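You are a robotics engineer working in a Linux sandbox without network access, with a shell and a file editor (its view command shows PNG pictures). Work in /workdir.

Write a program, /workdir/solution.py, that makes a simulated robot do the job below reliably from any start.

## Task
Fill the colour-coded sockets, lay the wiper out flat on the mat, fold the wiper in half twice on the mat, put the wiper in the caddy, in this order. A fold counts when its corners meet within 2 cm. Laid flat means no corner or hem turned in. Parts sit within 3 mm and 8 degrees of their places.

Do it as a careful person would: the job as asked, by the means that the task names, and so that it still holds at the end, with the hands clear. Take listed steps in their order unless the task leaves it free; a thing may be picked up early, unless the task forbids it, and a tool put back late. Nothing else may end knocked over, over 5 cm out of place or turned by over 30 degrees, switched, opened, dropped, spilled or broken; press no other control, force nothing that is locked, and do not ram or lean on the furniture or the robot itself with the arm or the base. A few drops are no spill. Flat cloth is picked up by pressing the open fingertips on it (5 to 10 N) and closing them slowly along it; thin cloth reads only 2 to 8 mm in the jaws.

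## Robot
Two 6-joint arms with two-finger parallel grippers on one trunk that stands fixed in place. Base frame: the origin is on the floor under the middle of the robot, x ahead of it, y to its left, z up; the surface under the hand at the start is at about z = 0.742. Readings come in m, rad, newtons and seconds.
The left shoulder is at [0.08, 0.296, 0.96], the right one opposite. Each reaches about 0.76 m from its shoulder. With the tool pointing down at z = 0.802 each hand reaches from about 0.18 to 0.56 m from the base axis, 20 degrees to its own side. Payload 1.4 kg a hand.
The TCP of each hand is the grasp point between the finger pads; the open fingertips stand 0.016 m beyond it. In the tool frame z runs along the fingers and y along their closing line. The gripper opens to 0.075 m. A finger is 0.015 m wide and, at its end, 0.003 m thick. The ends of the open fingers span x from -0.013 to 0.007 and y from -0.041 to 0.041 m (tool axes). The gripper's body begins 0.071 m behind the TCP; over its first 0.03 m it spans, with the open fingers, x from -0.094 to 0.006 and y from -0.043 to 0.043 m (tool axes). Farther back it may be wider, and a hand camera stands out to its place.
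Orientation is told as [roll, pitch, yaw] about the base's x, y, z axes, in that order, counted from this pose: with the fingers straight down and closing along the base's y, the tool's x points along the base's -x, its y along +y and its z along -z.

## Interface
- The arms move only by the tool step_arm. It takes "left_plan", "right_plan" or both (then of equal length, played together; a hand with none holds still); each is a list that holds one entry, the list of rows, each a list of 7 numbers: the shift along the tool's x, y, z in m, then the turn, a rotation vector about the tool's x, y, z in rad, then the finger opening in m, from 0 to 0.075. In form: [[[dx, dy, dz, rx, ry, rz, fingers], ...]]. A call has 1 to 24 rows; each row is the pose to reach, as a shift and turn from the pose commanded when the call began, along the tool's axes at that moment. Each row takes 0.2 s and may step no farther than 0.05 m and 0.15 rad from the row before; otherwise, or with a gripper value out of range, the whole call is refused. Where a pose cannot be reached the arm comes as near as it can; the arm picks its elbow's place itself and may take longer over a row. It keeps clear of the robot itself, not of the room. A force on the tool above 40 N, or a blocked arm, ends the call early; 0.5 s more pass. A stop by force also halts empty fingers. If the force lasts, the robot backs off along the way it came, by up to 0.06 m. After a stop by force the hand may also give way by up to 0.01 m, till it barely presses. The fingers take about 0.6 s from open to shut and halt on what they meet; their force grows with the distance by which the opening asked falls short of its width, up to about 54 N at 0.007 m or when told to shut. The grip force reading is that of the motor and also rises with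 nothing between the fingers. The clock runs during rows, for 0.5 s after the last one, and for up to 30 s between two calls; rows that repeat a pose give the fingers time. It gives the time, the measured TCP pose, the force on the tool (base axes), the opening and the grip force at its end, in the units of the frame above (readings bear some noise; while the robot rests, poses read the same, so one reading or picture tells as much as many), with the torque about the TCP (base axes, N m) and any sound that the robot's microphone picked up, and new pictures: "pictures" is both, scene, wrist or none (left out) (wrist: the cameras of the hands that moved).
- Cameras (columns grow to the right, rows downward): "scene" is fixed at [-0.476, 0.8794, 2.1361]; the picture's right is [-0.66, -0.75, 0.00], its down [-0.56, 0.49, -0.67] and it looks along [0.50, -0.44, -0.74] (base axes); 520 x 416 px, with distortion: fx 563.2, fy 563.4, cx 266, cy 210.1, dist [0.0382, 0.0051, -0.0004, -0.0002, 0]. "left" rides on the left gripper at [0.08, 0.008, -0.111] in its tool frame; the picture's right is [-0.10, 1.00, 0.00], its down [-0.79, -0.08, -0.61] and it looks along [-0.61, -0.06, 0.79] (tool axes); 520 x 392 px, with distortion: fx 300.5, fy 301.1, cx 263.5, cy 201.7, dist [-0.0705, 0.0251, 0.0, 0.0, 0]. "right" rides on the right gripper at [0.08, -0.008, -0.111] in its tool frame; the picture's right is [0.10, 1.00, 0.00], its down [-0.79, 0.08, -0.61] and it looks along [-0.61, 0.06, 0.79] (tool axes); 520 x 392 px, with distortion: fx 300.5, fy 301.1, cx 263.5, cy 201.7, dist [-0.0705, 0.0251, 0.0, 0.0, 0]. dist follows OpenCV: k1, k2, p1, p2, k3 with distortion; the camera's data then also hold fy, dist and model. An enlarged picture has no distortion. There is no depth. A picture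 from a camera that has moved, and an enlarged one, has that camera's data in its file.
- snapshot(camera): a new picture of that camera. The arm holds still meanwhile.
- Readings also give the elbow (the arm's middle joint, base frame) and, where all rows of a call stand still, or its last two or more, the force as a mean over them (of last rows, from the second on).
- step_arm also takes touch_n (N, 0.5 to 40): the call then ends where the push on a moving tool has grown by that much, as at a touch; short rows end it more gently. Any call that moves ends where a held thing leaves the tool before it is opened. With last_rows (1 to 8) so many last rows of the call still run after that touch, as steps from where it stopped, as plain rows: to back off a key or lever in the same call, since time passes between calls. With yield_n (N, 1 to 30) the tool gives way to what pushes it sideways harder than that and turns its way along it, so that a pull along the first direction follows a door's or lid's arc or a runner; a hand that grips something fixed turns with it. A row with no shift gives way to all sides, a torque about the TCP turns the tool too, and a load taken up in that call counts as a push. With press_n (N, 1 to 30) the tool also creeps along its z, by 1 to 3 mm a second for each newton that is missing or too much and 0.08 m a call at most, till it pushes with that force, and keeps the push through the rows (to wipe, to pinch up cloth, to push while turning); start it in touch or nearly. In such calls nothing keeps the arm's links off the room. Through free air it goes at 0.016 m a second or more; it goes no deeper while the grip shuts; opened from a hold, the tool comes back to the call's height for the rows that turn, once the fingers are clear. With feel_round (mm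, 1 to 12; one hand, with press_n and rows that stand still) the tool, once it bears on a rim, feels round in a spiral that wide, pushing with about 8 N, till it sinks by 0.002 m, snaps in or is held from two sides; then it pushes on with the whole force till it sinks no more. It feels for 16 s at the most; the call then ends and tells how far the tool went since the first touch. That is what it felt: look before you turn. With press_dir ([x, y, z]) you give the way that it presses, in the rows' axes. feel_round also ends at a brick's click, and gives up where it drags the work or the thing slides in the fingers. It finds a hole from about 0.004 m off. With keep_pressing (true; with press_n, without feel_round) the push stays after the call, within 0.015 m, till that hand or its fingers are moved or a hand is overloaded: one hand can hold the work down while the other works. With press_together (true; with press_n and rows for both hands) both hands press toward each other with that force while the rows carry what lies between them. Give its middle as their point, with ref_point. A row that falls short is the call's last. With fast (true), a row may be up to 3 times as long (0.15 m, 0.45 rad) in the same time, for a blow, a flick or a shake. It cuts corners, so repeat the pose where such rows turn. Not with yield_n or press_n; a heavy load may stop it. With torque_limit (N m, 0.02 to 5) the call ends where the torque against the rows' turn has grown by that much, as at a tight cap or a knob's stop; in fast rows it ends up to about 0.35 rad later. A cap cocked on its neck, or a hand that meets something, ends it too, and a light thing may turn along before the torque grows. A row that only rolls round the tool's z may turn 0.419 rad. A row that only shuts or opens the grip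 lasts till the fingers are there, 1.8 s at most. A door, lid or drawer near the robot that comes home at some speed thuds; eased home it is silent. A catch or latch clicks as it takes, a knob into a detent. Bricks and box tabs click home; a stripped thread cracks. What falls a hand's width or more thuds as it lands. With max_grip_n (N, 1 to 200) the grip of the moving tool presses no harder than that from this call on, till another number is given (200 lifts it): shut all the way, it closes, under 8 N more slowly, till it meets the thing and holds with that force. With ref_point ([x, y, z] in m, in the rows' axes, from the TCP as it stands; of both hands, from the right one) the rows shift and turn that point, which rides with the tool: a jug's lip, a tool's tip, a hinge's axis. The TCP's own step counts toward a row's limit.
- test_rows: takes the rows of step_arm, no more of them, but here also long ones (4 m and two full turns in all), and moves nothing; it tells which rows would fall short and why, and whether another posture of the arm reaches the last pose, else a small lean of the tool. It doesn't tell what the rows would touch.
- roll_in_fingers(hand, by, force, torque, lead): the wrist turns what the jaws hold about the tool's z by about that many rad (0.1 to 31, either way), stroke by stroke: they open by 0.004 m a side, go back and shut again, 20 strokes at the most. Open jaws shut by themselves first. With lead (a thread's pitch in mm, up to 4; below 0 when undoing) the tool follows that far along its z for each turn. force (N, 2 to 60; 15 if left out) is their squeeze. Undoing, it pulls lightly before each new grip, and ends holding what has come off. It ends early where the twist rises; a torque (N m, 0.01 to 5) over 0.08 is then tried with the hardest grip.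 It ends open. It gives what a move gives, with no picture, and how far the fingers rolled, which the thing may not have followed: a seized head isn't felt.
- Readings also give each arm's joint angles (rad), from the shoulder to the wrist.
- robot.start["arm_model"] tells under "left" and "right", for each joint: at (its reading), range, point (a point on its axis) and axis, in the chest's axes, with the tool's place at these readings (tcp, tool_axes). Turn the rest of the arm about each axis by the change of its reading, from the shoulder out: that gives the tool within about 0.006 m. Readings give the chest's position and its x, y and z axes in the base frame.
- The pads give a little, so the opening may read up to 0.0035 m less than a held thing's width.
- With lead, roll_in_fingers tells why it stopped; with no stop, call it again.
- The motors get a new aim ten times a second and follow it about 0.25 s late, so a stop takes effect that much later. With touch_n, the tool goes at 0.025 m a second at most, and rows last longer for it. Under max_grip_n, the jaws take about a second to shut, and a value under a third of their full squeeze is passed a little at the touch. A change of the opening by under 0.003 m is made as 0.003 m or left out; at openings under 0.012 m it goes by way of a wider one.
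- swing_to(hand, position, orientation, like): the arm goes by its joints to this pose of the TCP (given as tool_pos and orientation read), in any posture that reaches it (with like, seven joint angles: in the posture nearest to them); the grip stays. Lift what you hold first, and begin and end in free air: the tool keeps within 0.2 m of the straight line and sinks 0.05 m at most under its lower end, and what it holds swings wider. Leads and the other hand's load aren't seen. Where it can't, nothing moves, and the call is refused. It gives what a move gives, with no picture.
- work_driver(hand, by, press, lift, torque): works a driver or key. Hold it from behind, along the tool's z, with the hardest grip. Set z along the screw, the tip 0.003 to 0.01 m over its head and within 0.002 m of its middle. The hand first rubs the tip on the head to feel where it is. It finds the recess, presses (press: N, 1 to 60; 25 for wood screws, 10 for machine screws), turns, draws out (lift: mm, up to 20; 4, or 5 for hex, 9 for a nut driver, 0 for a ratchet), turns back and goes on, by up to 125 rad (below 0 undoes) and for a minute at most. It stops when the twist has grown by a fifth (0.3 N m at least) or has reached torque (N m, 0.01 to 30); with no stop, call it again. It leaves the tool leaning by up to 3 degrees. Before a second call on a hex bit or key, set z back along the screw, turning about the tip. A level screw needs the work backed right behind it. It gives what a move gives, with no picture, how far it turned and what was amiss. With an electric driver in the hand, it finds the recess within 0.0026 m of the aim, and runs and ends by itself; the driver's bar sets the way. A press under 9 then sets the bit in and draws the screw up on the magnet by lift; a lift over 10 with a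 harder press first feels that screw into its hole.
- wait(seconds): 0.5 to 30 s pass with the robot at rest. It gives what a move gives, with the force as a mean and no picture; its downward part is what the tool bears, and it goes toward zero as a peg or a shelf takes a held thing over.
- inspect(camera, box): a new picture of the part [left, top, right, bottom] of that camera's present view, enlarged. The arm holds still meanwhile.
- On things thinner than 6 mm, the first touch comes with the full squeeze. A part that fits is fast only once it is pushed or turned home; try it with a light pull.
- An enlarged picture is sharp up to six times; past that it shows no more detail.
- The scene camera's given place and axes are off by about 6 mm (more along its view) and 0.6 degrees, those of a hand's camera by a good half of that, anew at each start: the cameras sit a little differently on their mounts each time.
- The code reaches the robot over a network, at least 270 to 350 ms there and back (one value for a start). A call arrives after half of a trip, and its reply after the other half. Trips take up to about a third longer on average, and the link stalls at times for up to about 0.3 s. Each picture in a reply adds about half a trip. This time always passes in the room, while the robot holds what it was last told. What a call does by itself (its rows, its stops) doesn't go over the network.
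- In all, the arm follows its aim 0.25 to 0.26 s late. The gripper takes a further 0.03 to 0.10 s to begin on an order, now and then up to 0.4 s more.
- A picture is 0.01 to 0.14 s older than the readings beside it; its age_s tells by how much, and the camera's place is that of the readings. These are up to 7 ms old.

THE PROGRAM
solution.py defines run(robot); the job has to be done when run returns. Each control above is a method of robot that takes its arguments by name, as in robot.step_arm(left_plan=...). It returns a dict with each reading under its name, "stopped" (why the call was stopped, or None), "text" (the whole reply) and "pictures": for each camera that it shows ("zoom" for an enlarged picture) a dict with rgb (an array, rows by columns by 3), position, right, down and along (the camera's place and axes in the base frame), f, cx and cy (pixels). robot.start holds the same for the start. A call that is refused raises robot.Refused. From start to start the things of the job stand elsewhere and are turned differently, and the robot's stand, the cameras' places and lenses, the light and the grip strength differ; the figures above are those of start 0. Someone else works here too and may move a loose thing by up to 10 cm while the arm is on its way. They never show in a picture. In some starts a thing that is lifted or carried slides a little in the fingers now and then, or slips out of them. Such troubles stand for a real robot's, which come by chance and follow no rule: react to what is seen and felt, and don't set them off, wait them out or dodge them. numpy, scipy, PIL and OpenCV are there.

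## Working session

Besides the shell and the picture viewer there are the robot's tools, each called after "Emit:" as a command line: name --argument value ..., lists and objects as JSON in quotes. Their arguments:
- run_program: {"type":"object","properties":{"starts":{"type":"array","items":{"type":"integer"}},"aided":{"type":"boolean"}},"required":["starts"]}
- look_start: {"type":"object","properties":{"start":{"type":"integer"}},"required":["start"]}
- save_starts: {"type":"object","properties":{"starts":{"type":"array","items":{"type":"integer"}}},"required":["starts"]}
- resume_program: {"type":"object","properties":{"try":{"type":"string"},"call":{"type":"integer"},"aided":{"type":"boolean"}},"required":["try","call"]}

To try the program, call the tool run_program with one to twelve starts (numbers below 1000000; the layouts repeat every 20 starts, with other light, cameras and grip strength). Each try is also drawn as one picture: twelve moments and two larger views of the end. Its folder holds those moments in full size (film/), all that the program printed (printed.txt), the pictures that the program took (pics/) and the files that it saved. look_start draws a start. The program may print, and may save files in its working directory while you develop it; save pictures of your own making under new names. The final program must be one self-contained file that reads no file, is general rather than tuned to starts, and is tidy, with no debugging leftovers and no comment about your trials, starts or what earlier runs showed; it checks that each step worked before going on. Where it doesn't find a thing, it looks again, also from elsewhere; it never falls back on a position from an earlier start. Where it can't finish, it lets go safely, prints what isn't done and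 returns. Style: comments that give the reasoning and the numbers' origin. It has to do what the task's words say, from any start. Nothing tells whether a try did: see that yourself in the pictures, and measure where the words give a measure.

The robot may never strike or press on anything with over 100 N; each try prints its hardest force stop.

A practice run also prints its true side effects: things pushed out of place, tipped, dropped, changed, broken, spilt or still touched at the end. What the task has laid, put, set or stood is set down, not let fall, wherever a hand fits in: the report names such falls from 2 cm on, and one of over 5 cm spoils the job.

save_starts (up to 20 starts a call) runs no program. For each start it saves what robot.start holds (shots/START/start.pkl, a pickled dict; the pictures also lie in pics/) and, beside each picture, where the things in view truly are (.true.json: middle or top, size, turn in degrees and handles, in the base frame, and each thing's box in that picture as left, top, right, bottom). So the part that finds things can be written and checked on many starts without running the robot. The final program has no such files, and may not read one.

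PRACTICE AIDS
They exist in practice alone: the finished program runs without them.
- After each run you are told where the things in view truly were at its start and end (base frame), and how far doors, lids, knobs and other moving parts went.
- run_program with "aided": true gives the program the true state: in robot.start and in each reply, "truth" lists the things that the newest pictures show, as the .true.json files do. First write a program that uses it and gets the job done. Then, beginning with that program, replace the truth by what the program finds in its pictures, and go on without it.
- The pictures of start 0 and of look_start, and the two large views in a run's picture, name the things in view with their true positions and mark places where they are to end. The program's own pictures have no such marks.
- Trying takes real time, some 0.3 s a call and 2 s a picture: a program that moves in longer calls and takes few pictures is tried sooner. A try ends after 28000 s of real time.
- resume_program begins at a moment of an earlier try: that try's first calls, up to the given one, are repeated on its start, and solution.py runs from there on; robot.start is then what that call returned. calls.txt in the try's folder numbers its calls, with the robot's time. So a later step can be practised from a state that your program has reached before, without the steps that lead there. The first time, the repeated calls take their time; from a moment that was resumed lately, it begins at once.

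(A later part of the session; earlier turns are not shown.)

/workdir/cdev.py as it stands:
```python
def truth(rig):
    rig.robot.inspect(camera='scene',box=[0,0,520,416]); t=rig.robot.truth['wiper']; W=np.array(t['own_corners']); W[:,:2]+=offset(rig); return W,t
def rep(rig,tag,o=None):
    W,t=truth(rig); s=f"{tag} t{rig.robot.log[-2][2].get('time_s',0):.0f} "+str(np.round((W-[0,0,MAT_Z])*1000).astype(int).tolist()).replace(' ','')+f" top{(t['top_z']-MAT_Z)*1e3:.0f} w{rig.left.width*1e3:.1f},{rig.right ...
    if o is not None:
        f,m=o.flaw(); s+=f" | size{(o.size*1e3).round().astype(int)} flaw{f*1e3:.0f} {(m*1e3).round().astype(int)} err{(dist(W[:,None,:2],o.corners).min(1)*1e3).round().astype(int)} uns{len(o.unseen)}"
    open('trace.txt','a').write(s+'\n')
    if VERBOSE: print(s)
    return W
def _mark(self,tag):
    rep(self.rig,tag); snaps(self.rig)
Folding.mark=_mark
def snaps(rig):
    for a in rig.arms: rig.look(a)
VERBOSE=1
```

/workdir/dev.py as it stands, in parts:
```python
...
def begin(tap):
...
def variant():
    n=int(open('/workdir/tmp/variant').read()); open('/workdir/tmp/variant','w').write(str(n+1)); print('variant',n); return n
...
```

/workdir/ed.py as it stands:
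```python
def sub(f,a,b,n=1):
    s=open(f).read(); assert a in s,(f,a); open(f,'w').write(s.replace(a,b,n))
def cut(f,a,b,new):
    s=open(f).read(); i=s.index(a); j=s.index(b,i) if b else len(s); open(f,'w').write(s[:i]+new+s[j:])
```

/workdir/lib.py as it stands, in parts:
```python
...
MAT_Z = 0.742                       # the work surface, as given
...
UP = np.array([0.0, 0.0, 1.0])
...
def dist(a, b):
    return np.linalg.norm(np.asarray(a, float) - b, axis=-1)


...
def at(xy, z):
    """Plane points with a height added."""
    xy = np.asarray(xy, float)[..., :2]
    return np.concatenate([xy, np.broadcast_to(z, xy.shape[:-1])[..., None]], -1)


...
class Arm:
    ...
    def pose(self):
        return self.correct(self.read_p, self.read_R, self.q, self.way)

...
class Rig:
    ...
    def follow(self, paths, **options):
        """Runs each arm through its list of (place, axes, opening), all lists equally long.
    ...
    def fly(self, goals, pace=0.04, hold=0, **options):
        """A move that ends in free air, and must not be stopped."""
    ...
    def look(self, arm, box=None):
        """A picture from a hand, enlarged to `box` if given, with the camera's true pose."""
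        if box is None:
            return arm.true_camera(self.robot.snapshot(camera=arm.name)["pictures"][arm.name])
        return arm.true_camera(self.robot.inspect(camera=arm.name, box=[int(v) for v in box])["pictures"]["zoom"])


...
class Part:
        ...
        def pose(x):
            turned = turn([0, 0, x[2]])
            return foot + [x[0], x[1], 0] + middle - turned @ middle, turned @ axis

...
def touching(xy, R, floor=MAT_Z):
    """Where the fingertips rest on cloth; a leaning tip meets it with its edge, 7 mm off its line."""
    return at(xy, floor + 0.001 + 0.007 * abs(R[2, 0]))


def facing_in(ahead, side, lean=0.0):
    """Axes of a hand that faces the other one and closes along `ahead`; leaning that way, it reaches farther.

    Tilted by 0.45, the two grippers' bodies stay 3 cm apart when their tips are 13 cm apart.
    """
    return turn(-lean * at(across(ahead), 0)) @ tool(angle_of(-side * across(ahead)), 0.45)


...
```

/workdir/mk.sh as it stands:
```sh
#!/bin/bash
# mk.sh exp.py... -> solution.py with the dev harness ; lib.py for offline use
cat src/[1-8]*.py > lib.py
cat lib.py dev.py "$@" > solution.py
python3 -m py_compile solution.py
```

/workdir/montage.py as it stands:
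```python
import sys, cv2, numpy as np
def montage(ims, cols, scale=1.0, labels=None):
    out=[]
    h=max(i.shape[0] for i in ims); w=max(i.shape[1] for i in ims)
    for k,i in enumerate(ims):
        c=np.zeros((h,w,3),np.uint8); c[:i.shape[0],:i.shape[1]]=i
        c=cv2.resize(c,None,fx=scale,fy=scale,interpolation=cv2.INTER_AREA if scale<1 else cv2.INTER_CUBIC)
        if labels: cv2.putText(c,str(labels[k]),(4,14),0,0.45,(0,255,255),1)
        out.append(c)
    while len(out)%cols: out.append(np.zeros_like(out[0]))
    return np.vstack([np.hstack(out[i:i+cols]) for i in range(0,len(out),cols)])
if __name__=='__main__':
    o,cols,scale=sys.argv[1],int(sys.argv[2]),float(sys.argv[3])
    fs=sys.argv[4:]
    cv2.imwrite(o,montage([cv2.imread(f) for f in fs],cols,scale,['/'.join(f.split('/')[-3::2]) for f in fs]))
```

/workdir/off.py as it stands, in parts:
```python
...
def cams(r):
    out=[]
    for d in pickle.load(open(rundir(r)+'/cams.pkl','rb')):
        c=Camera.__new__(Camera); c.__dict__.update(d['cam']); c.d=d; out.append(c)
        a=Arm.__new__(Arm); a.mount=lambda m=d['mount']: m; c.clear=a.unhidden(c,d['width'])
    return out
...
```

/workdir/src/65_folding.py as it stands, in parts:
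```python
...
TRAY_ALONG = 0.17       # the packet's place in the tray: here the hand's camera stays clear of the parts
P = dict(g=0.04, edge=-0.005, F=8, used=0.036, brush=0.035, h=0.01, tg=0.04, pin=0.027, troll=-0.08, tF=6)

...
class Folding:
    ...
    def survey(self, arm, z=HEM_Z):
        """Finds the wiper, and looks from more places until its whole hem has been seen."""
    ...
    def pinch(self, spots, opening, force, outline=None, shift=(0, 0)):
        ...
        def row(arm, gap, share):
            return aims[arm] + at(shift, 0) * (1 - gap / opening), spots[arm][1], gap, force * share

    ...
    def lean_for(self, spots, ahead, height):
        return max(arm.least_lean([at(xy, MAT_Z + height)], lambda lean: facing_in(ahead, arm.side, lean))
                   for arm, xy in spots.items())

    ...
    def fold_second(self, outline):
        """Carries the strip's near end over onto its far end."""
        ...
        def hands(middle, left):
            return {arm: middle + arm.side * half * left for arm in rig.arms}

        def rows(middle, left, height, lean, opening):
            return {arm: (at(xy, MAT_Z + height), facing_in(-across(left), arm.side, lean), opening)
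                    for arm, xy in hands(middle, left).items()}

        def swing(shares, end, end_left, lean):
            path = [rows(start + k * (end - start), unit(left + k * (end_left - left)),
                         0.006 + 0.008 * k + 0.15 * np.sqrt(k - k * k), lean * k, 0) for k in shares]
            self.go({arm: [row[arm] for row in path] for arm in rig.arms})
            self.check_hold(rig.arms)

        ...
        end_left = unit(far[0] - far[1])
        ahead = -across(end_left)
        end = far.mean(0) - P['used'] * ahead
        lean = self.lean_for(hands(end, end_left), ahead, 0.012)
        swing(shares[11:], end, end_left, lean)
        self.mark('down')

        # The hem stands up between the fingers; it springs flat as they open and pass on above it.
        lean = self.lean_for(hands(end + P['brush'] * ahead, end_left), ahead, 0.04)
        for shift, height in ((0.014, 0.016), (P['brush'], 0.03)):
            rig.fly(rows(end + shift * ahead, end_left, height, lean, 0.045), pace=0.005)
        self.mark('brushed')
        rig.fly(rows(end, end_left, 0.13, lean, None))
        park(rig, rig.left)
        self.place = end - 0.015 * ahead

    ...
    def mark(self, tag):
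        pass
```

```bash
cd /workdir && cat src/50_parts.py src/15_vision.py && sed -n 1,200p src/30_mat.py | grep -n "def \|^[A-Z_]* =" && cat e27.py e28.py t13.py
```

```text
# ---------------------------------------------------------------------------------------------
# The parts and the caddy, and how they are found
# ---------------------------------------------------------------------------------------------

class Part:
    """A round part.  Its pose is its foot's middle and the direction from there to its top."""

    def __init__(self, name, colour, rings, paint, crisp):
        self.name, self.colour = name, colour
        self.rings = np.array(rings) / 1000     # (height, radius) from the foot up
        self.paint = paint                      # between rings: 1 the code's colour, 0 another, 2 either
        self.crisp = crisp                      # the rings that show as sharp edges
        self.radius, self.height = self.rings[0, 1], self.rings[-1, 0]
        painted = [self.rings[i:i + 2, 0] for i, kind in enumerate(paint) if kind == 1]
        self.middle = (np.min(painted) + np.max(painted)) / 2
        self.foot = self.axis = None
        self.seated = False
        self.mishaps = 0

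    def circles(self, camera, foot, axis, angles):
        """Points on all rings, at angles counted from the side that faces the camera."""
        side = unit(np.cross(axis, camera.p - foot))
        spokes = np.cos(angles)[..., None] * np.cross(side, axis) + np.sin(angles)[..., None] * side
        return foot + self.rings[:, :1, None] * axis + self.rings[:, 1:, None] * spokes

    def wire(self, camera, foot, axis):
        """Its outline and the near halves of its rings, as fit_edges takes them."""
        away = np.linalg.norm(np.cross(axis, camera.p - foot))
        rim = np.arccos(np.minimum(self.rings[:, 1:] / away, 0.9))       # where the view grazes each ring
        arcs = [self.circles(camera, foot, axis, rim * np.linspace(-0.9, 0.9, 17) + d)[self.crisp] for d in (0, 0.01)]
        sides = self.circles(camera, foot, axis, rim * [-1, 1])
        edges = [[points.reshape(-1, 3) for points in arcs]]
        for i, length in enumerate(np.diff(self.rings[:, 0])):
            shares = np.linspace(0, 1, int(length / 0.002) + 2)[1:-1, None, None]
            edges.append([(sides[i] + (shares + d) * (sides[i + 1] - sides[i])).reshape(-1, 3) for d in (0, 0.01)])
        return tuple(np.concatenate(points) for points in zip(*edges))

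    def surface(self):
        """Points about 1 cm apart on the part where it now is."""
        heights = np.linspace(0, self.height, 9)
        radii = np.interp(heights, *self.rings.T)
        side = unit(np.cross(self.axis, [0.3, 0.5, 0.8]))
        spokes = turn(np.linspace(0, 2 * np.pi, 10, endpoint=False)[:, None] * self.axis) @ side
        spokes = np.r_[spokes, np.zeros((1, 3))]
        return (self.foot + heights[:, None, None] * self.axis + radii[:, None, None] * spokes).reshape(-1, 3)

    def sunk(self):
        """What shows of it when it stands in its socket."""
        other = copy.copy(self)
        other.rings = np.maximum(self.rings, [STRIP_Z - TRAY_Z, 0])
        return other

    def overlap(self, camera, foot, axis):
        """How well (0 to 1) a pose explains where a picture shows this part's colour.

        Also gives the share of the part that is in view, and the shift (pixels) that would help.
        """
        if not hasattr(camera, "colours"):
            camera.colours = colour_masks(camera.rgb)
        rings = camera.pixel(self.circles(camera, foot, axis, np.linspace(0, 2 * np.pi, 12, endpoint=False)))
        margin = 0.3 * np.ptp(rings[0], axis=0).max()
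        low = np.clip(rings.min((0, 1)) - margin, 0, camera.clear.shape[::-1]).astype(int)
        high = np.clip(rings.max((0, 1)) + margin, 0, camera.clear.shape[::-1]).astype(int)
        if not camera.inside(rings).any():
            return 0.0, 0.0, np.zeros(2)
        drawn = np.zeros((high - low)[::-1], np.uint8)
        for i in range(len(self.paint))[::1 if (camera.p - foot) @ axis > self.middle else -1]:    # far ones first
            hull = cv2.convexHull(np.round((rings[i:i + 2].reshape(-1, 2) - low) * 16).astype(np.int32))
            cv2.fillConvexPoly(drawn, hull, self.paint[i], shift=4)
        window = np.s_[low[1]:high[1], low[0]:high[0]]
        counts = camera.clear[window] & (drawn != 2)
        expected, seen = counts & (drawn == 1), counts & camera.colours[self.colour][window]
        pieces = ndimage.label(seen)[0]
        touching = np.unique(pieces[seen & (drawn > 0)])
        if len(touching):       # a patch that stands apart is another thing, such as the socket's label
            seen = np.isin(pieces, touching)
        in_view = sample(camera.clear, rings).mean() ** 2
        if not expected.any() or not seen.any():
            return 0.0, in_view, np.zeros(2)
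        # The best shift lays the most of the colour where it belongs.
        half = np.array(drawn.shape) // 3
        pattern = np.float32([0, 1, 0.4])[drawn]
        fits = cv2.matchTemplate(np.pad(seen, np.c_[half, half]).astype(np.float32), pattern, cv2.TM_CCORR)
        shift = (np.argwhere(fits > 0.98 * fits.max()).mean(0) - half)[::-1]
        return (expected & seen).sum() / (expected | seen).sum(), in_view, shift

    def pose_at(self, xy, floor, direction=None):
        """Standing at xy, or lying with its coloured middle there and its top toward a direction."""
        if direction is None:
            return at(xy, floor), UP
        axis = at(heading(direction), 0)
        return at(xy, floor + self.radius) - self.middle * axis, axis

    def centred(self, camera, foot, axis, limit):
        """Slides a pose level, by `limit` at most, onto the colour in a picture: (match, in view, foot)."""
        middle = start = foot + self.middle * axis
        for rounds in range(3):
            match, in_view, shift = self.overlap(camera, middle - self.middle * axis, axis)
            if match < 0.05 or rounds == 2:
                return match, in_view, middle - self.middle * axis
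            step = at(camera.on_plane(camera.pixel(middle) + shift, start[2]) - start[:2], 0)
            middle = start + step * min(1, limit / (np.linalg.norm(step) + 1e-9))

    def refined(self, camera, foot, axis, limit=0.006):
        """A nearly known pose on a level floor, fitted to one picture: (score, foot, axis)."""
        foot = self.centred(camera, foot, axis, limit)[2]
        middle = self.middle * axis

        def pose(x):
            turned = turn([0, 0, x[2]])
            return foot + [x[0], x[1], 0] + middle - turned @ middle, turned @ axis

        x, share = fit_edges(camera, lambda x: self.wire(camera, *pose(x)), [0, 0, 0], [0.003, 0.003, 0.2],
                             [0.004, 0.002, 0.001])
        return (self.overlap(camera, *pose(x))[0] + share) / 2, *pose(x)

    def locate(self, cameras, floor_at):
        """The pose, standing or lying, that agrees best with all the pictures; two Nones if none does.

        From one place a standing part can look like a lying one; from two it can't.
        """
        matches = []
        for camera in cameras:
            self.overlap(camera, camera.p + camera.R[:, 2], UP)
            mask = opened(camera.colours[self.colour] & camera.clear, 1)
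            _, _, stats, middles = cv2.connectedComponentsWithStats(mask.astype(np.uint8))
            for area, pixel in zip(stats[1:, cv2.CC_STAT_AREA], middles[1:]):
                distance = dist(at(camera.on_plane(pixel, TABLE_Z), TABLE_Z), camera.p)
                # The colour shows over 1.5 to 30 square cm, whichever way a part faces.
                if distance > 0.6 or not 1.5e-4 < area * (distance / camera.f) ** 2 < 30e-4:
                    continue
                for floor in {floor_at(camera.on_plane(pixel, TABLE_Z + z)) for z in (0.01, 0.025, 0.04)}:
                    for direction in (None, *np.arange(0, 2 * np.pi, np.pi / 8)):
                        xy = camera.on_plane(pixel, floor + (self.middle if direction is None else self.radius))
                        foot, axis = self.pose_at(xy, floor, direction)
                        match, in_view, foot = self.centred(camera, foot, axis, 0.02)
                        if match > 0.35 and in_view > 0.5 and floor_at(foot + self.middle * axis) == floor:
                            # Views agree to 5 mm.  A pose that few of them show starts with a doubt.
                            votes = [self.centred(other, foot, axis, 0.005)[:2] for other in cameras] + [(0.3, 0.4)]
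                            votes, weights = np.transpose(votes)
                            matches.append((votes @ weights / weights.sum() + 0.1 * axis[2], camera, foot, axis))
        # The colour alone doesn't tell top from foot; the edges of the whole shape do.
        fits = []
        for agreement, camera, foot, axis in sorted(matches, key=lambda match: -match[0])[:6]:
            score, foot, axis = self.refined(camera, foot, axis)
            fits.append((agreement + score, foot, axis))
        score, foot, axis = max(fits, key=lambda fit: fit[0], default=(0, None, None))
        return (foot, axis) if score > 0.95 else (None, None)       # true matches reach 1.2 to 1.8


def kit():
    """The five parts, measured in close pictures (mm)."""
    gauge = [(0, 9.9), (44, 9.9), (45, 5.5), (65, 5.5)], (1, 1, 0), [0, 1, 3]
    return [Part("wax stick", "blue", [(0, 11.4), (34.7, 11.4), (61, 11.4)], (0, 1), [0, 1, 2]),
            Part("red gauge", "red", *gauge), Part("green gauge", "green", *gauge),
            Part("tip brush", "brown", [(0, 11), (48.5, 11), (49.5, 8), (71, 9.7)], (1, 1, 2), [0, 1]),
            Part("oil dropper", "yellow", [(0, 13.5), (24, 13.5), (44, 13.5), (52, 13.5), (63, 6.5), (84, 2.7)],
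                 (1, 2, 1, 1, 0), [0, 4])]


STRIP_Z = TABLE_Z + 0.024       # the top of the socket strip and of the tray's rim
TRAY_Z = TABLE_Z + 0.004        # the floor of the tray and of the sockets
PITCH = 0.04
LABEL_HALF = np.array([0.005, 0.013])
LABEL_AHEAD = -0.024            # from its socket, along the caddy
CADDY_BOX = np.array([[-0.033, -0.108], [0.297, 0.108]])    # from the middle socket: along, across
TRAY_BOX = np.array([[0.031, -0.1], [0.289, 0.1]])


def find_labels(camera):
    """The colour labels in a picture, as (colour, place, direction of the long side)."""
    points = plane_grid(camera.on_plane(camera.pixel(camera.p + camera.R[:, 2]), STRIP_Z), 0.3, 0.001)
    pixels = camera.pixel(at(points, STRIP_Z)).astype(np.float32)
    a, b = tints(cv2.remap(camera.rgb, pixels, None, cv2.INTER_LINEAR))
    seen = cv2.remap(camera.clear.astype(np.uint8), pixels, None, cv2.INTER_NEAREST) > 0
    pieces = ndimage.label(opened((np.hypot(a, b) > 0.2) & seen, 1))[0]
    labels = []
    for number, window in enumerate(ndimage.find_objects(pieces), 1):
        piece = pieces[window] == number
        if 170 < piece.sum() < 400:         # 26 by 10 mm, give or take the blur
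            spots = points[window][piece]
            spread, axes = np.linalg.eigh(np.cov(spots.T))
            if np.all(np.abs(np.sqrt(3 * spread) - LABEL_HALF) < 0.0017) and piece.sum() > 1e7 * np.sqrt(spread.prod()):
                u, v = np.median(a[window][piece]), np.median(b[window][piece])
                colour = "blue" if v < -0.15 else "green" if u < 0 else "red" if u > v else \
                    "yellow" if v > 0.58 else "brown"
                labels.append((colour, spots.mean(0), axes[:, 1]))
    return labels


class Caddy:
    """The caddy's pose, given by its middle socket and the direction from there into the tray."""

    def __init__(self):
        self.origin, self.yaw = None, 0.0
        self.slots = None       # for each colour, how many pitches its socket lies to the left of the middle

    def place(self, local, pose=None):
        x, y, yaw = (*self.origin, self.yaw) if pose is None else pose
        local = np.asarray(local, float)
        return [x, y] + local[..., :1] * heading(yaw) + local[..., 1:] * across(heading(yaw))

    def local(self, xy):
        return (np.asarray(xy)[..., :2] - self.origin) @ np.c_[heading(self.yaw), across(heading(self.yaw))]

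    def socket(self, part):
        return self.place([0, self.slots[part.colour] * PITCH])

    def within(self, box, xy, margin=0.0):
        local = self.local(xy)
        return ((local > box[0] - margin) & (local < box[1] + margin)).all(-1)

    def read_code(self, cameras):
        """Finds the row of five labels, and which colour is where; says whether it could."""
        labels = [label for camera in cameras for label in find_labels(camera)]
        for _, middle, along in labels:
            along = along * np.sign(along[1])       # the caddy's front faces the robot
            row = {}
            for colour, place, _ in labels:
                slot = round((place - middle) @ along / PITCH)
                if abs(slot) <= 2 and dist(place, middle + slot * PITCH * along) < 0.008:
                    row[colour] = slot
            if sorted(row.values()) == [-2, -1, 0, 1, 2]:
                self.slots = row
                return any([self.sight(camera) for camera in cameras])
        return False

    def sight(self, camera):
        """Takes the pose from a picture that shows two labels or more; says whether it did."""
        labels = find_labels(camera)
        poses = []
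        for colour, place, along in labels:
            for other, there, _ in labels:
                gap = (self.slots[other] - self.slots[colour]) * PITCH
                if gap > 0 and abs(dist(place, there) - gap) < 0.004 and abs(unit(there - place) @ along) > 0.97:
                    yaw = angle_of(there - place) - np.pi / 2
                    poses.append((gap, *self.place([-LABEL_AHEAD, -self.slots[colour] * PITCH], (*place, yaw)), yaw))
        if not poses:
            return False
        *origin, self.yaw = max(poses)[1:]
        self.origin = np.array(origin)
        return True

    def wire(self, pose):
        """The outlines of the labels, as fit_edges takes them."""
        corners = LABEL_HALF * [[-1, -1], [-1, 1], [1, 1], [1, -1], [-1, -1]]
        ring = np.concatenate([np.linspace(a, b, count)[1:-1]
                               for a, b, count in zip(corners, corners[1:], (12, 7, 12, 7))])
        onward = ring + 0.001 * (np.abs(ring) < LABEL_HALF - 1e-6)
        middles = np.array([[[LABEL_AHEAD, slot * PITCH]] for slot in self.slots.values()])
        return tuple(at(self.place((middles + points).reshape(-1, 2), pose), STRIP_Z) for points in (ring, onward))


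# ---------------------------------------------------------------------------------------------
# Colours and edges
# ---------------------------------------------------------------------------------------------

def tints(rgb):
    """log(red / green) and log(green / blue): light and shade change them little."""
    red, green, blue = np.moveaxis(np.log(np.asarray(rgb, np.float32) + 8), -1, 0)
    return red - green, green - blue


def colour_masks(rgb):
    """Where a picture shows each of the five colours of the code.

    Their tints are about: red (1, 0.3), green (-0.5, 0.6), blue (-0.3, -0.4), yellow (0.3, 1),
    brown (0.25, 0.45).  Brown lies so near the table's (0.13, 0.22) that it is judged against it.
    """
    a, b = tints(smooth(rgb, 0.7))
    table = (a > 0.03) & (a < 0.2) & (b > 0.1) & (b < 0.32) & (rgb[..., 0] > 90)
    table_a, table_b = (np.median(a[table]), np.median(b[table])) if table.mean() > 0.03 else (0.13, 0.22)
    warmer = 0.5 * (a - table_a) + 0.87 * (b - table_b)
    yellow = (b > 0.48) & (a > 0.05) & (b - a > 0.3)
    return {"red": (a > 0.5) & (a > b), "green": (a < -0.08) & (b > 0.25), "blue": b < -0.17, "yellow": yellow,
            "brown": (warmer > 0.12) & (b <= 0.6) & (a > 0.35 * b) & (a < 1.1 * b)}


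def edge_profile(camera, pixels, normals, reach):
    """How sharply the colour changes along each normal, at half-pixel steps within `reach`."""
    if not hasattr(camera, "shades"):
        rgb = smooth(camera.rgb, 0.8)
        camera.shades = np.stack([0.7 * np.log(rgb.mean(-1) + 8), *tints(rgb)], -1)
    steps = np.arange(-reach - 1, reach + 1.01, 0.5)
    spots = pixels[:, None] + steps[:, None] * normals[:, None]
    shades = sample(camera.shades, spots)
    seen = sample(camera.clear, spots) > 0.99
    change = np.linalg.norm(shades[:, 4:] - shades[:, :-4], axis=-1)
    return steps[2:-2], change * (seen[:, 4:] & seen[:, :-4])


def fit_edges(camera, model, guess, spread, reaches):
    """Fits a wire model to the edges in a picture.

    model(x) gives points on its edges and points a little farther along them.  x stays near `guess`
    by `spread`; edges are sought within each of `reaches` (m) in turn.  Returns x and the share
    of the points in view that lie on an edge.
    """
    guess, spread = np.array(guess, float), np.array(spread, float)
    x, share = guess, 0.0
    for reach in reaches:
        points, onward = model(x)
        pixels = camera.pixel(points)
        normals = unit(across(camera.pixel(onward) - pixels) + 1e-9)
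        scale = camera.f / np.median(dist(points, camera.p))        # pixels per metre
        steps, change = edge_profile(camera, pixels, normals, max(2, round(reach * scale)))
        # Of two edges the nearer is the likelier, however strong the other is.
        peaks = (change[:, 1:-1] >= change[:, :-2]) & (change[:, 1:-1] > change[:, 2:]) & (change[:, 1:-1] > 0.04)
        worth = peaks * np.sqrt(np.minimum(change[:, 1:-1], 0.4)) * (1 - 0.5 * (steps[1:-1] / steps[-1]) ** 2)
        best, each = worth.argmax(1) + 1, np.arange(len(pixels))
        low, top, high = (change[each, best + k] for k in (-1, 0, 1))
        offsets = steps[best] + 0.25 * (high - low) / np.maximum(2 * top - low - high, 1e-6)
        found = worth.any(1)
        if found.sum() < 12:
            return x, 0.0
        targets = (pixels + offsets[:, None] * normals)[found]
        width = max(0.5, 0.2 * reach * scale)

        def gaps(x):
            return ((camera.pixel(model(x)[0][found]) - targets) * normals[found]).sum(1)

        def misfit(z):
            # Neighbouring points err alike, so each counts for a third.  Far ones are other edges.
            u = gaps(guess + z * spread) / width
            return np.r_[u / np.sqrt(3 * (1 + u * u / 2)), z]

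        x = guess + spread * least_squares(misfit, (x - guess) / spread, diff_step=None, max_nfev=6).x
        in_view = (sample(camera.clear, pixels) > 0.99).sum()
        share = (np.abs(gaps(x)) < max(0.8, 0.0004 * scale)).sum() / max(in_view, found.sum())
    return x, share
7:MAT_HALF = np.array([0.235, 0.21])      # 9 by 8 cells and a border of 1 cm
8:CELL = 0.05
9:GRID_PHASE = np.array([CELL / 2, 0.0])  # with 9 cells along x, the middle lies between two lines
12:def mat_colour(rgb, strict=1.15):
17:def table_colour(rgb):
22:def grid_line_pixels(rgb):
38:def fit_grid(camera, middle):
79:    def slope(w, rays):
95:    def misfit(step):
110:def mat_evidence(cameras, middle):
122:def find_fingertips(arm, cameras):
140:def park(rig, *arms):
145:def calibrate(rig):
def experiment(tap):
    rig=begin(tap); F=rig.fold; r,l=rig.right,rig.left
    for g,edge,Fz,lean,shift in TRIALS:
        W0=truth(rig)[0]; o=np.argsort(W0[:,0]); nr=o[:2]; near=W0[nr,:2]; far=W0[o[2:],:2].mean(0)
        ahead=unit(far-near.mean(0)); left=across(ahead); nl=near[np.argmax(near@left)]; nl=nl+ahead*((near@ahead).min()-nl@ahead)
        mid=nl-0.086*left+(edge+g/2)*ahead; S={a:mid+a.side*0.063*left for a in rig.arms}; R={a:facing_in(ahead,a.side,lean) for a in S}
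        try: F.pinch({a:(S[a],R[a]) for a in S},g,Fz,None,shift*g/2*ahead)
        except Unfinished as e: print(e)
        S={a:S[a]+shift*g/2*ahead for a in S}; w=l.width,r.width
        rig.move({a:(at(S[a]+0.015*ahead,MAT_Z+0.045),R[a],0) for a in S},pace=0.01,hold=1); W=truth(rig)[0]; p=l.pose[0]
        rig.note=str((g,edge)); rig.look(l,[170,120,350,255]); rig.look(r,[170,120,350,255])
        print((g,edge,Fz,lean,shift),'w',np.round(np.array([*w,l.width,r.width])*1e3,1),'corner-tip dx',((W[nr,:2]-p[:2])@ahead*1e3).round(),'dz',((W[nr,2]-p[2])*1e3).round(),'far moved',((W[o[2:],:2].mean(0)-far)*1e3).round())
        rig.move({a:(touching(S[a],R[a]),R[a],0) for a in S},pace=0.01)
        rig.follow({a:[(touching(S[a],R[a]),R[a],0,4)]*2+[(touching(S[a]-k*0.03*ahead,R[a]),R[a],0.06*k,4) for k in np.linspace(0,1,10)]+[(at(S[a]-0.03*ahead,MAT_Z+0.04),R[a],0.06)]*2 for a in S})
TRIALS=[(0.045,-0.004,8,0.04,1),(0.035,-0.004,8,0.05,1),(0.055,-0.004,8,0.04,1),(0.045,-0.004,14,0.08,1),(0.035,0.003,8,0,1),(0.045,0.002,8,0,1),(0.045,-0.004,5,0.04,1)]
def experiment(tap):
    rig=begin(tap); F=rig.fold; r,l=rig.right,rig.left; o=rig.o
    left=o.ahead; ahead=-o.left
    def corner():
        W=truth(rig)[0]; return W[np.argsort(W[:,2])[:2],:2].mean(0)
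    for f,back,inset,stroke in ((4,0.008,0.01,0),(15,0.008,0.01,0),(15,0.018,0.01,0),(15,0.012,0.035,0),(2,0.035,0.012,0.04),(25,0.012,0.01,0)):
        c=corner(); R=facing_in(ahead,1,0.15); xy=c-back*ahead-inset*left
        rig.fly({l:(at(xy-0.015*ahead,0.8),R,0.0)}); rig.fly({l:(at(xy-0.015*ahead,MAT_Z+0.02),R,0.0)},pace=0.01)
        rig.follow({l:[(touching(xy,R)+0.008*UP,R,0)]+[(touching(xy,R),R,0,f*k) for k in (0,0.3,0.6,1,1,1,1)]+[(touching(xy+k*stroke*ahead,R),R,0,f) for k in np.linspace(0,1,8)]})
        rep(rig,f'on {f} {back} {l.force[2]}'); rig.look(l)
        rig.fly({l:(at(xy+stroke*ahead,0.8),R,0.0)},pace=0.01); rep(rig,'off'); rig.look(l)
from off import *
from montage import montage
r=sys.argv[1]; a,b=int(sys.argv[2]),int(sys.argv[3]); C=[c for c in cams(r) if a<=c.d['n']<=b]
if len(sys.argv)>6: C=[c for c in C if c.d['zoom']==bool(int(sys.argv[6]))]
cv2.imwrite('tmp/a.png',montage([np.ascontiguousarray(c.rgb[...,::-1]) for c in C],int(sys.argv[4]),float(sys.argv[5]),[f"{c.d['n']} w{c.d['width']*1000:.1f}" for c in C]))
```

```bash
cd /workdir && python3 - <<'E'
from ed import *
f='src/65_folding.py'
sub(f,"P = dict(g=0.04,","P = dict(shut=0.0, g=0.04,")
sub(f,"return aims[arm] + at(shift, 0) * (1 - gap / opening), spots[arm][1], gap, force * share","return aims[arm] + at(shift, 0) * (1 - gap / opening), spots[arm][1], max(gap, P['shut']), force * share")
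sub(f,"0.006 + 0.008 * k + 0.15 * np.sqrt(k - k * k), lean * k, 0) for k in shares]","0.006 + 0.008 * k + 0.15 * np.sqrt(k - k * k), lean * k, P['shut']) for k in shares]")
E
cat > e29.py <<'E'
def experiment(tap):
    rig=begin(tap); F=rig.fold; r,l=rig.right,rig.left; o=rig.o
    v=VAR[variant()]; P.update(v); print(v)
    F.fold_second(o); o=F.survey(r); W=rep(rig,'packet',o); print('fold2',round(dist(W[:,None],W).max()*1e3))
    rig.robot.wait(seconds=20); rep(rig,'later')
VAR=[dict(g=0.055,used=0.05,brush=0.05),dict(shut=0.003),dict(g=0.028,used=0.024,brush=0.03)]
E
echo 0 > tmp/variant; ./mk.sh cdev.py e29.py
```

```text
(no output)
```

Emit:
resume_program --try "069_start0" --call 234 --aided true

```text
start 0: the program ran to its end; ended at 399 s after 31 calls; force stops 0; side effects: none; picture: runs/073_start0/film.png
truly, at the start (base frame, m): oil dropper middle [0.234, 0.334, 0.782], turned 131.0 degrees; tip brush middle [0.233, 0.413, 0.776], turned 118.0 degrees; green gauge middle [0.215, 0.179, 0.773], turned -56.0 degrees; red gauge middle [0.249, 0.243, 0.773], turned -59.0 degrees; wax stick middle [0.323, 0.478, 0.771], turned -139.0 degrees; wiper middle [0.451, -0.362, 0.742], its own corners [[0.273, -0.248, 0.744], [0.298, -0.513, 0.742], [0.635, -0.481, 0.741], [0.603, -0.205, 0.743]], 99% lying open; mat top [0.42, -0.07, 0.742], turned -90.0 degrees; caddy top [0.488, 0.275, 0.744], turned -90.0 degrees; caddy middle [0.46, 0.275, 0.752], turned -90.0 degrees
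truly, at the end (base frame, m): oil dropper middle [0.327, 0.355, 0.786], turned 143.0 degrees; tip brush middle [0.328, 0.314, 0.78], turned 130.0 degrees; green gauge middle [0.328, 0.275, 0.776], turned -78.0 degrees; red gauge middle [0.328, 0.235, 0.776], turned -79.0 degrees; wax stick middle [0.328, 0.194, 0.774], turned -127.0 degrees; wiper middle [0.464, -0.061, 0.746], its own corners [[0.509, 0.014, 0.764], [0.528, 0.019, 0.743], [0.529, 0.021, 0.745], [0.522, 0.021, 0.762]], 26% lying open; mat top [0.42, -0.07, 0.742], turned -90.0 degrees; caddy top [0.488, 0.275, 0.744], turned -90.0 degrees; caddy middle [0.46, 0.275, 0.752], turned -90.0 degrees; leaflet middle [0.769, 0.01, 0.873], turned -90.0 degrees
variant 0
{'g': 0.055, 'used': 0.05, 'brush': 0.05}
pinched t351 [[304,0,5],[534,13,1],[535,15,3],[302,6,6]] top25 w8.4,4.1
mid[[535.0, 14.0], [539.0, -150.0]] t0 [[386,2,82],[534,13,1],[535,15,3],[385,8,82]] top102 w4.3,4.1
down t362 [[484,3,16],[534,13,1],[535,15,3],[483,9,17]] top37 w4.3,4.1
brushed t367 [[515,8,22],[534,13,1],[535,15,3],[528,15,20]] top22 w44.4,44.9
packet t0 [[515,8,22],[534,13,1],[535,15,3],[528,15,20]] top22 w44.4,74.9 | size[171 140] flaw6 [4 9 3 3] err[26  8  6 12] uns0
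fold2 29
later t398 [[515,8,22],[534,13,1],[535,15,3],[528,15,20]] top22 w44.4,74.9
```

Emit:
resume_program --try "069_start0" --call 234 --aided true

```text
start 0: the program ran to its end; ended at 398 s after 31 calls; force stops 0; side effects: none; picture: runs/074_start0/film.png
truly, at the start (base frame, m): oil dropper middle [0.234, 0.334, 0.782], turned 131.0 degrees; tip brush middle [0.233, 0.413, 0.776], turned 118.0 degrees; green gauge middle [0.215, 0.179, 0.773], turned -56.0 degrees; red gauge middle [0.249, 0.243, 0.773], turned -59.0 degrees; wax stick middle [0.323, 0.478, 0.771], turned -139.0 degrees; wiper middle [0.451, -0.362, 0.742], its own corners [[0.273, -0.248, 0.744], [0.298, -0.513, 0.742], [0.635, -0.481, 0.741], [0.603, -0.205, 0.743]], 99% lying open; mat top [0.42, -0.07, 0.742], turned -90.0 degrees; caddy top [0.488, 0.275, 0.744], turned -90.0 degrees; caddy middle [0.46, 0.275, 0.752], turned -90.0 degrees
truly, at the end (base frame, m): oil dropper middle [0.327, 0.355, 0.786], turned 143.0 degrees; tip brush middle [0.328, 0.314, 0.78], turned 130.0 degrees; green gauge middle [0.328, 0.275, 0.776], turned -78.0 degrees; red gauge middle [0.328, 0.235, 0.776], turned -79.0 degrees; wax stick middle [0.328, 0.194, 0.774], turned -127.0 degrees; wiper middle [0.461, -0.061, 0.746], its own corners [[0.511, 0.016, 0.762], [0.524, 0.019, 0.743], [0.525, 0.022, 0.745], [0.518, 0.022, 0.761]], 26% lying open; mat top [0.42, -0.07, 0.742], turned -90.0 degrees; caddy top [0.488, 0.275, 0.744], turned -90.0 degrees; caddy middle [0.46, 0.275, 0.752], turned -90.0 degrees; leaflet middle [0.769, 0.01, 0.873], turned -90.0 degrees
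variant 1
{'shut': 0.003}
pinched t351 [[290,0,2],[530,13,1],[532,15,3],[290,6,6]] top18 w4.8,5.5
mid[[532.0, 14.0], [537.0, -150.0]] t0 [[384,4,80],[530,13,1],[532,15,3],[383,10,84]] top95 w4.8,5.5
down t361 [[495,4,13],[530,13,1],[531,16,3],[495,10,17]] top29 w4.8,5.5
brushed t366 [[517,10,20],[530,13,1],[531,16,3],[524,16,19]] top21 w44.9,44.4
packet t0 [[517,10,20],[530,13,1],[531,16,3],[524,16,19]] top21 w44.9,74.4 | size[171 139] flaw6 [4 6 6 4] err[25 11  9 16] uns0
fold2 23
later t397 [[517,10,20],[530,13,1],[531,16,3],[524,16,19]] top21 w44.9,74.4
```

Emit:
resume_program --try "069_start0" --call 234 --aided true

```text
start 0: the program ran to its end; ended at 397 s after 31 calls; force stops 0; side effects: none; picture: runs/075_start0/film.png
truly, at the start (base frame, m): oil dropper middle [0.234, 0.334, 0.782], turned 131.0 degrees; tip brush middle [0.233, 0.413, 0.776], turned 118.0 degrees; green gauge middle [0.215, 0.179, 0.773], turned -56.0 degrees; red gauge middle [0.249, 0.243, 0.773], turned -59.0 degrees; wax stick middle [0.323, 0.478, 0.771], turned -139.0 degrees; wiper middle [0.451, -0.362, 0.742], its own corners [[0.273, -0.248, 0.744], [0.298, -0.513, 0.742], [0.635, -0.481, 0.741], [0.603, -0.205, 0.743]], 99% lying open; mat top [0.42, -0.07, 0.742], turned -90.0 degrees; caddy top [0.488, 0.275, 0.744], turned -90.0 degrees; caddy middle [0.46, 0.275, 0.752], turned -90.0 degrees
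truly, at the end (base frame, m): oil dropper middle [0.327, 0.355, 0.786], turned 143.0 degrees; tip brush middle [0.328, 0.314, 0.78], turned 130.0 degrees; green gauge middle [0.328, 0.275, 0.776], turned -78.0 degrees; red gauge middle [0.328, 0.235, 0.776], turned -79.0 degrees; wax stick middle [0.328, 0.194, 0.774], turned -127.0 degrees; wiper middle [0.46, -0.067, 0.748], its own corners [[0.38, -0.073, 0.749], [0.527, 0.014, 0.743], [0.526, 0.018, 0.744], [0.53, 0.009, 0.755]], 26% lying open; mat top [0.42, -0.07, 0.742], turned -90.0 degrees; caddy top [0.488, 0.275, 0.744], turned -90.0 degrees; caddy middle [0.46, 0.275, 0.752], turned -90.0 degrees; leaflet middle [0.769, 0.01, 0.873], turned -90.0 degrees
variant 2
{'g': 0.028, 'used': 0.024, 'brush': 0.03}
pinched t350 [[266,2,1],[533,8,1],[531,12,2],[278,1,2]] top20 w1.9,2.4
mid[[532.0, 7.0], [532.0, -150.0]] t0 [[291,-60,1],[533,8,1],[532,12,2],[383,3,83]] top94 w1.9,2.4
down t360 [[385,-78,9],[534,8,1],[532,12,2],[504,3,12]] top33 w1.9,2.4
brushed t365 [[386,-79,10],[533,8,1],[532,12,2],[536,3,13]] top34 w44.6,45.1
packet t0 [[386,-79,7],[533,8,1],[532,12,2],[536,3,13]] top34 w44.6,74.9 | size[172 137] flaw23 [ 4 13  3  5] err[82 12 10 15] uns0
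fold2 172
later t396 [[386,-79,7],[533,8,1],[532,12,2],[536,3,13]] top34 w44.6,74.9
```

```bash
cd /workdir && python3 - <<'E'
from off import *
from montage import montage
ims=[];lab=[]
for r in ('073_start0','074_start0'):
    C=[c for c in cams(r) if c.d['arm']=='left']
    print(r,[c.d['n'] for c in C])
    for c in C[1:]:
        ims.append(np.ascontiguousarray(c.rgb[60:330,100:430,::-1])); lab.append(f"{r[:3]} {c.d['n']}")
cv2.imwrite('tmp/a.png',montage(ims,5,0.9,lab))
E
```

```text
073_start0 [236, 242, 245, 248, 252, 257]
074_start0 [236, 242, 245, 248, 252, 257]
```

View /workdir/tmp/a.png

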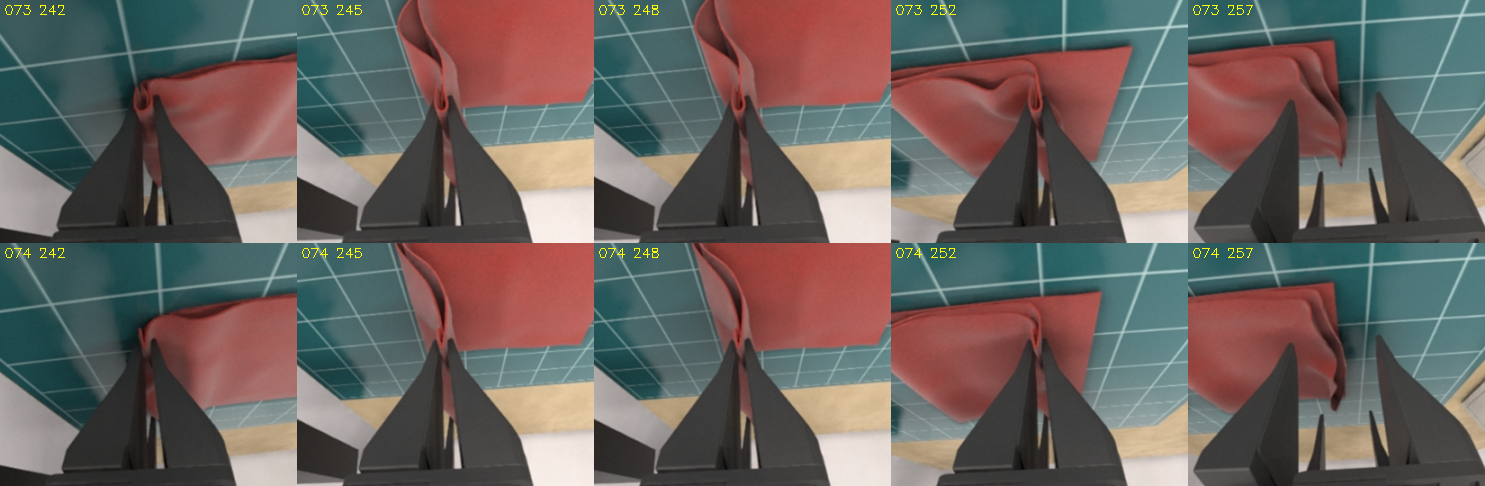

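```bash
cd /workdir && cat runs/072_start0/trace.txt | cut -c1-120; cat > e30.py <<'E'
def experiment(tap):
    rig=begin(tap); F=rig.fold; r,l=rig.right,rig.left; o=rig.o
    left=o.ahead; ahead=-o.left
    W=truth(rig)[0]; c=W[np.argsort(W[:,2])[:2],:2].mean(0); rep(rig,'begin')
    for f,back,inset,secs in ((3,0.004,0.012,1),(3,0.004,0.012,20),(12,0.004,0.012,1),(12,0.013,0.012,10),(25,0.013,0.012,1),(25,0.013,0.012,10)):
        R=facing_in(ahead,1,0.15); xy=c-back*ahead-inset*left; s=xy-0.03*ahead
        rig.fly({l:(at(s,0.8),R,0.0)}); rig.fly({l:(at(s,MAT_Z+0.018),R,0.0)},pace=0.01)
        rig.fly({l:(touching(xy-0.008*ahead,R)+0.011*UP,R,0.0)},pace=0.006)
        lag=(xy-0.008*ahead)-l.pose[0][:2]; aim=xy+lag
        rig.follow({l:[(touching(aim,R)+0.008*UP,R,0)]+[(touching(aim,R)+0.003*UP,R,0,f*k) for k in (0,0.3,0.6,1,1,1,1)]})
        rig.robot.wait(seconds=secs)
        rep(rig,f'on {f} {back} {secs} F{l.force[2]} tip{((l.pose[0][:2]-c)@ahead*1e3).round()}'); rig.look(l,[170,120,350,255])
        rig.follow({l:[(touching(aim,R)+0.003*UP,R,0,f*k) for k in (0.8,0.6,0.4,0.2,0)]})
        rig.fly({l:(at(xy,0.8),R,0.0)},pace=0.01); rep(rig,'off'); rig.look(l,[170,120,350,255])
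E
./mk.sh cdev.py e30.py
```

```text
on 4 0.008 5.0 t388 [[538,8,14],[535,9,0],[536,11,1],[539,13,15]] top22 w0.0,74.6
off t391 [[528,12,19],[530,12,1],[532,15,3],[535,15,17]] top22 w0.0,74.6
on 15 0.008 16.7 t399 [[530,13,14],[531,12,0],[532,14,1],[535,16,14]] top22 w0.0,74.6
off t404 [[514,24,19],[516,25,1],[517,27,3],[520,28,17]] top22 w0.0,74.6
on 15 0.018 17.0 t412 [[511,23,21],[517,24,1],[518,27,2],[517,26,22]] top22 w0.0,74.6
off t416 [[499,41,18],[505,36,1],[506,39,3],[509,41,17]] top21 w0.0,74.6
on 15 0.012 17.5 t424 [[499,40,19],[505,37,1],[506,39,3],[508,40,18]] top21 w0.0,74.6
off t429 [[480,54,19],[485,51,1],[485,54,3],[489,56,17]] top21 w0.0,74.6
on 2 0.035 8.0 t437 [[480,58,18],[485,51,1],[485,54,2],[490,58,16]] top22 w0.0,74.6
off t441 [[496,51,18],[498,47,1],[498,50,3],[502,53,17]] top21 w0.0,74.6
on 25 0.012 26.0 t449 [[501,55,8],[498,47,0],[499,50,1],[505,55,11]] top21 w0.0,74.6
off t454 [[473,72,15],[485,58,1],[485,61,2],[486,70,13]] top23 w0.0,74.6
```

Emit:
resume_program --try "071_start0" --call 264 --aided true

```text
start 0: the program ran to its end; ended at 505 s after 68 calls; force stops 0; side effects: none; picture: runs/076_start0/film.png
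truly, at the start (base frame, m): oil dropper middle [0.234, 0.334, 0.782], turned 131.0 degrees; tip brush middle [0.233, 0.413, 0.776], turned 118.0 degrees; green gauge middle [0.215, 0.179, 0.773], turned -56.0 degrees; red gauge middle [0.249, 0.243, 0.773], turned -59.0 degrees; wax stick middle [0.323, 0.478, 0.771], turned -139.0 degrees; wiper middle [0.451, -0.362, 0.742], its own corners [[0.273, -0.248, 0.744], [0.298, -0.513, 0.742], [0.635, -0.481, 0.741], [0.603, -0.205, 0.743]], 99% lying open; mat top [0.42, -0.07, 0.742], turned -90.0 degrees; caddy top [0.488, 0.275, 0.744], turned -90.0 degrees; caddy middle [0.46, 0.275, 0.752], turned -90.0 degrees
truly, at the end (base frame, m): oil dropper middle [0.327, 0.355, 0.786], turned 143.0 degrees; tip brush middle [0.328, 0.314, 0.78], turned 130.0 degrees; green gauge middle [0.328, 0.275, 0.776], turned -78.0 degrees; red gauge middle [0.328, 0.235, 0.776], turned -79.0 degrees; wax stick middle [0.328, 0.194, 0.774], turned -127.0 degrees; wiper middle [0.466, -0.062, 0.747], its own corners [[0.529, 0.017, 0.758], [0.527, 0.016, 0.743], [0.528, 0.019, 0.745], [0.535, 0.02, 0.755]], 26% lying open; mat top [0.42, -0.07, 0.742], turned -90.0 degrees; caddy top [0.488, 0.275, 0.744], turned -90.0 degrees; leaflet middle [0.769, 0.01, 0.873], turned -90.0 degrees; caddy middle [0.46, 0.275, 0.752], turned -90.0 degrees
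begin t0 [[529,7,20],[532,10,1],[533,13,3],[534,14,18]] top22 w45.4,74.6
on 3 0.004 1 F3.0 tip-5.0 t390 [[541,9,6],[532,10,0],[533,13,1],[544,14,4]] top22 w0.0,74.6
off t395 [[536,9,17],[532,10,1],[534,13,3],[541,14,14]] top22 w0.0,74.6
on 3 0.004 20 F3.0 tip-4.0 t423 [[541,8,6],[533,10,0],[534,12,1],[545,14,5]] top22 w0.0,74.6
off t428 [[535,9,17],[532,11,1],[533,13,3],[540,14,14]] top22 w0.0,74.6
on 12 0.004 1 F13.6 tip-6.0 t437 [[540,10,4],[532,11,0],[533,13,1],[544,15,3]] top22 w0.0,74.6
off t442 [[536,10,17],[532,11,1],[533,13,3],[541,14,14]] top22 w0.0,74.6
on 12 0.013 10 F13.3 tip-14.0 t461 [[538,12,11],[532,11,0],[533,13,1],[541,15,11]] top22 w0.0,74.6
off t466 [[535,11,16],[532,11,1],[533,13,3],[541,14,13]] top22 w0.0,74.6
on 25 0.013 1 F23.6 tip-20.0 t476 [[537,12,11],[532,11,0],[534,13,1],[540,14,12]] top22 w0.0,74.6
off t480 [[535,11,16],[532,11,1],[533,13,3],[541,14,13]] top22 w0.0,74.6
on 25 0.013 10 F24.8 tip-20.0 t499 [[536,12,11],[532,11,0],[533,13,1],[540,15,12]] top22 w0.0,74.6
off t504 [[535,11,16],[533,10,1],[534,13,3],[541,14,13]] top22 w0.0,74.6
```

```bash
cd /workdir && python3 - <<'E'
from ed import *
f='src/65_folding.py'
sub(f,"spots[arm][1], max(gap, P['shut']), force * share","spots[arm][1], gap, force * share")
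sub(f,"lean * k, P['shut']) for k in shares]","lean * k, 0) for k in shares]")
sub(f,"""        lean = self.lean_for(hands(end + P['brush'] * ahead, end_left), ahead, 0.04)
        for shift, height in ((0.014, 0.016), (P['brush'], 0.03)):
            rig.fly(rows(end + shift * ahead, end_left, height, lean, 0.045), pace=0.005)
        self.mark('brushed')
""","""        last = P['used'] + 0.0225 - P['short']
        lean = self.lean_for(hands(end + last * ahead, end_left), ahead, 0.04)
        for shift, height in ((0.018, 0.018), (last - 0.006, P['bh'])):
            rig.fly(rows(end + shift * ahead, end_left, height, lean, 0.045), pace=0.005)
        self.mark('brushed')
        rig.fly(rows(end + last * ahead, end_left, 0.005 + 0.0225 * lean, lean, 0.045), pace=0.005, hold=2)
        self.mark('flat')
        rig.fly(rows(end + last * ahead, end_left, 0.03, lean, 0.045), pace=0.008)
""")
sub(f,"P = dict(shut=0.0, ","P = dict(short=0.006, bh=0.018, ")
E
sed -i 's/^VAR=.*/VAR=[dict(g=0.055,used=0.05),dict(g=0.07,used=0.064),dict(g=0.04,used=0.036)]/; /later/d' e29.py; echo 0 > tmp/variant; ./mk.sh cdev.py e29.py
```

```text
(no output)
```

Emit:
resume_program --try "069_start0" --call 234 --aided true

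```text
start 0: the program ran to its end; ended at 383 s after 34 calls; force stops 0; side effects: none; picture: runs/077_start0/film.png
truly, at the start (base frame, m): oil dropper middle [0.234, 0.334, 0.782], turned 131.0 degrees; tip brush middle [0.233, 0.413, 0.776], turned 118.0 degrees; green gauge middle [0.215, 0.179, 0.773], turned -56.0 degrees; red gauge middle [0.249, 0.243, 0.773], turned -59.0 degrees; wax stick middle [0.323, 0.478, 0.771], turned -139.0 degrees; wiper middle [0.451, -0.362, 0.742], its own corners [[0.273, -0.248, 0.744], [0.298, -0.513, 0.742], [0.635, -0.481, 0.741], [0.603, -0.205, 0.743]], 99% lying open; mat top [0.42, -0.07, 0.742], turned -90.0 degrees; caddy top [0.488, 0.275, 0.744], turned -90.0 degrees; caddy middle [0.46, 0.275, 0.752], turned -90.0 degrees
truly, at the end (base frame, m): oil dropper middle [0.327, 0.355, 0.786], turned 143.0 degrees; tip brush middle [0.328, 0.314, 0.78], turned 130.0 degrees; green gauge middle [0.328, 0.275, 0.776], turned -78.0 degrees; red gauge middle [0.328, 0.235, 0.776], turned -79.0 degrees; wax stick middle [0.328, 0.194, 0.774], turned -127.0 degrees; wiper middle [0.473, -0.06, 0.747], its own corners [[0.53, 0.016, 0.759], [0.54, 0.015, 0.743], [0.542, 0.016, 0.745], [0.544, 0.02, 0.755]], 27% lying open; mat top [0.42, -0.07, 0.742], turned -90.0 degrees; caddy top [0.488, 0.275, 0.744], turned -90.0 degrees; caddy middle [0.46, 0.275, 0.752], turned -90.0 degrees; leaflet middle [0.769, 0.01, 0.873], turned -90.0 degrees
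variant 0
{'g': 0.055, 'used': 0.05}
pinched t352 [[304,-3,5],[533,11,1],[535,14,3],[303,3,6]] top26 w4.8,3.8
mid[[538.0, 12.0], [538.0, -151.0]] t0 [[386,2,82],[538,11,1],[540,13,3],[385,8,83]] top102 w4.8,3.8
down t362 [[487,3,15],[542,9,1],[545,10,2],[485,10,16]] top35 w4.8,3.8
brushed t368 [[530,9,21],[543,9,1],[545,10,3],[539,14,21]] top22 w44.9,45.4
flat t371 [[541,9,5],[546,8,1],[549,10,2],[553,13,5]] top19 w44.9,45.4
packet t0 [[536,10,17],[546,9,1],[548,10,3],[550,14,13]] top19 w44.9,74.9 | size[172 141] flaw7 [3 9 2 4] err[22 14 12  8] uns0
fold2 19
```

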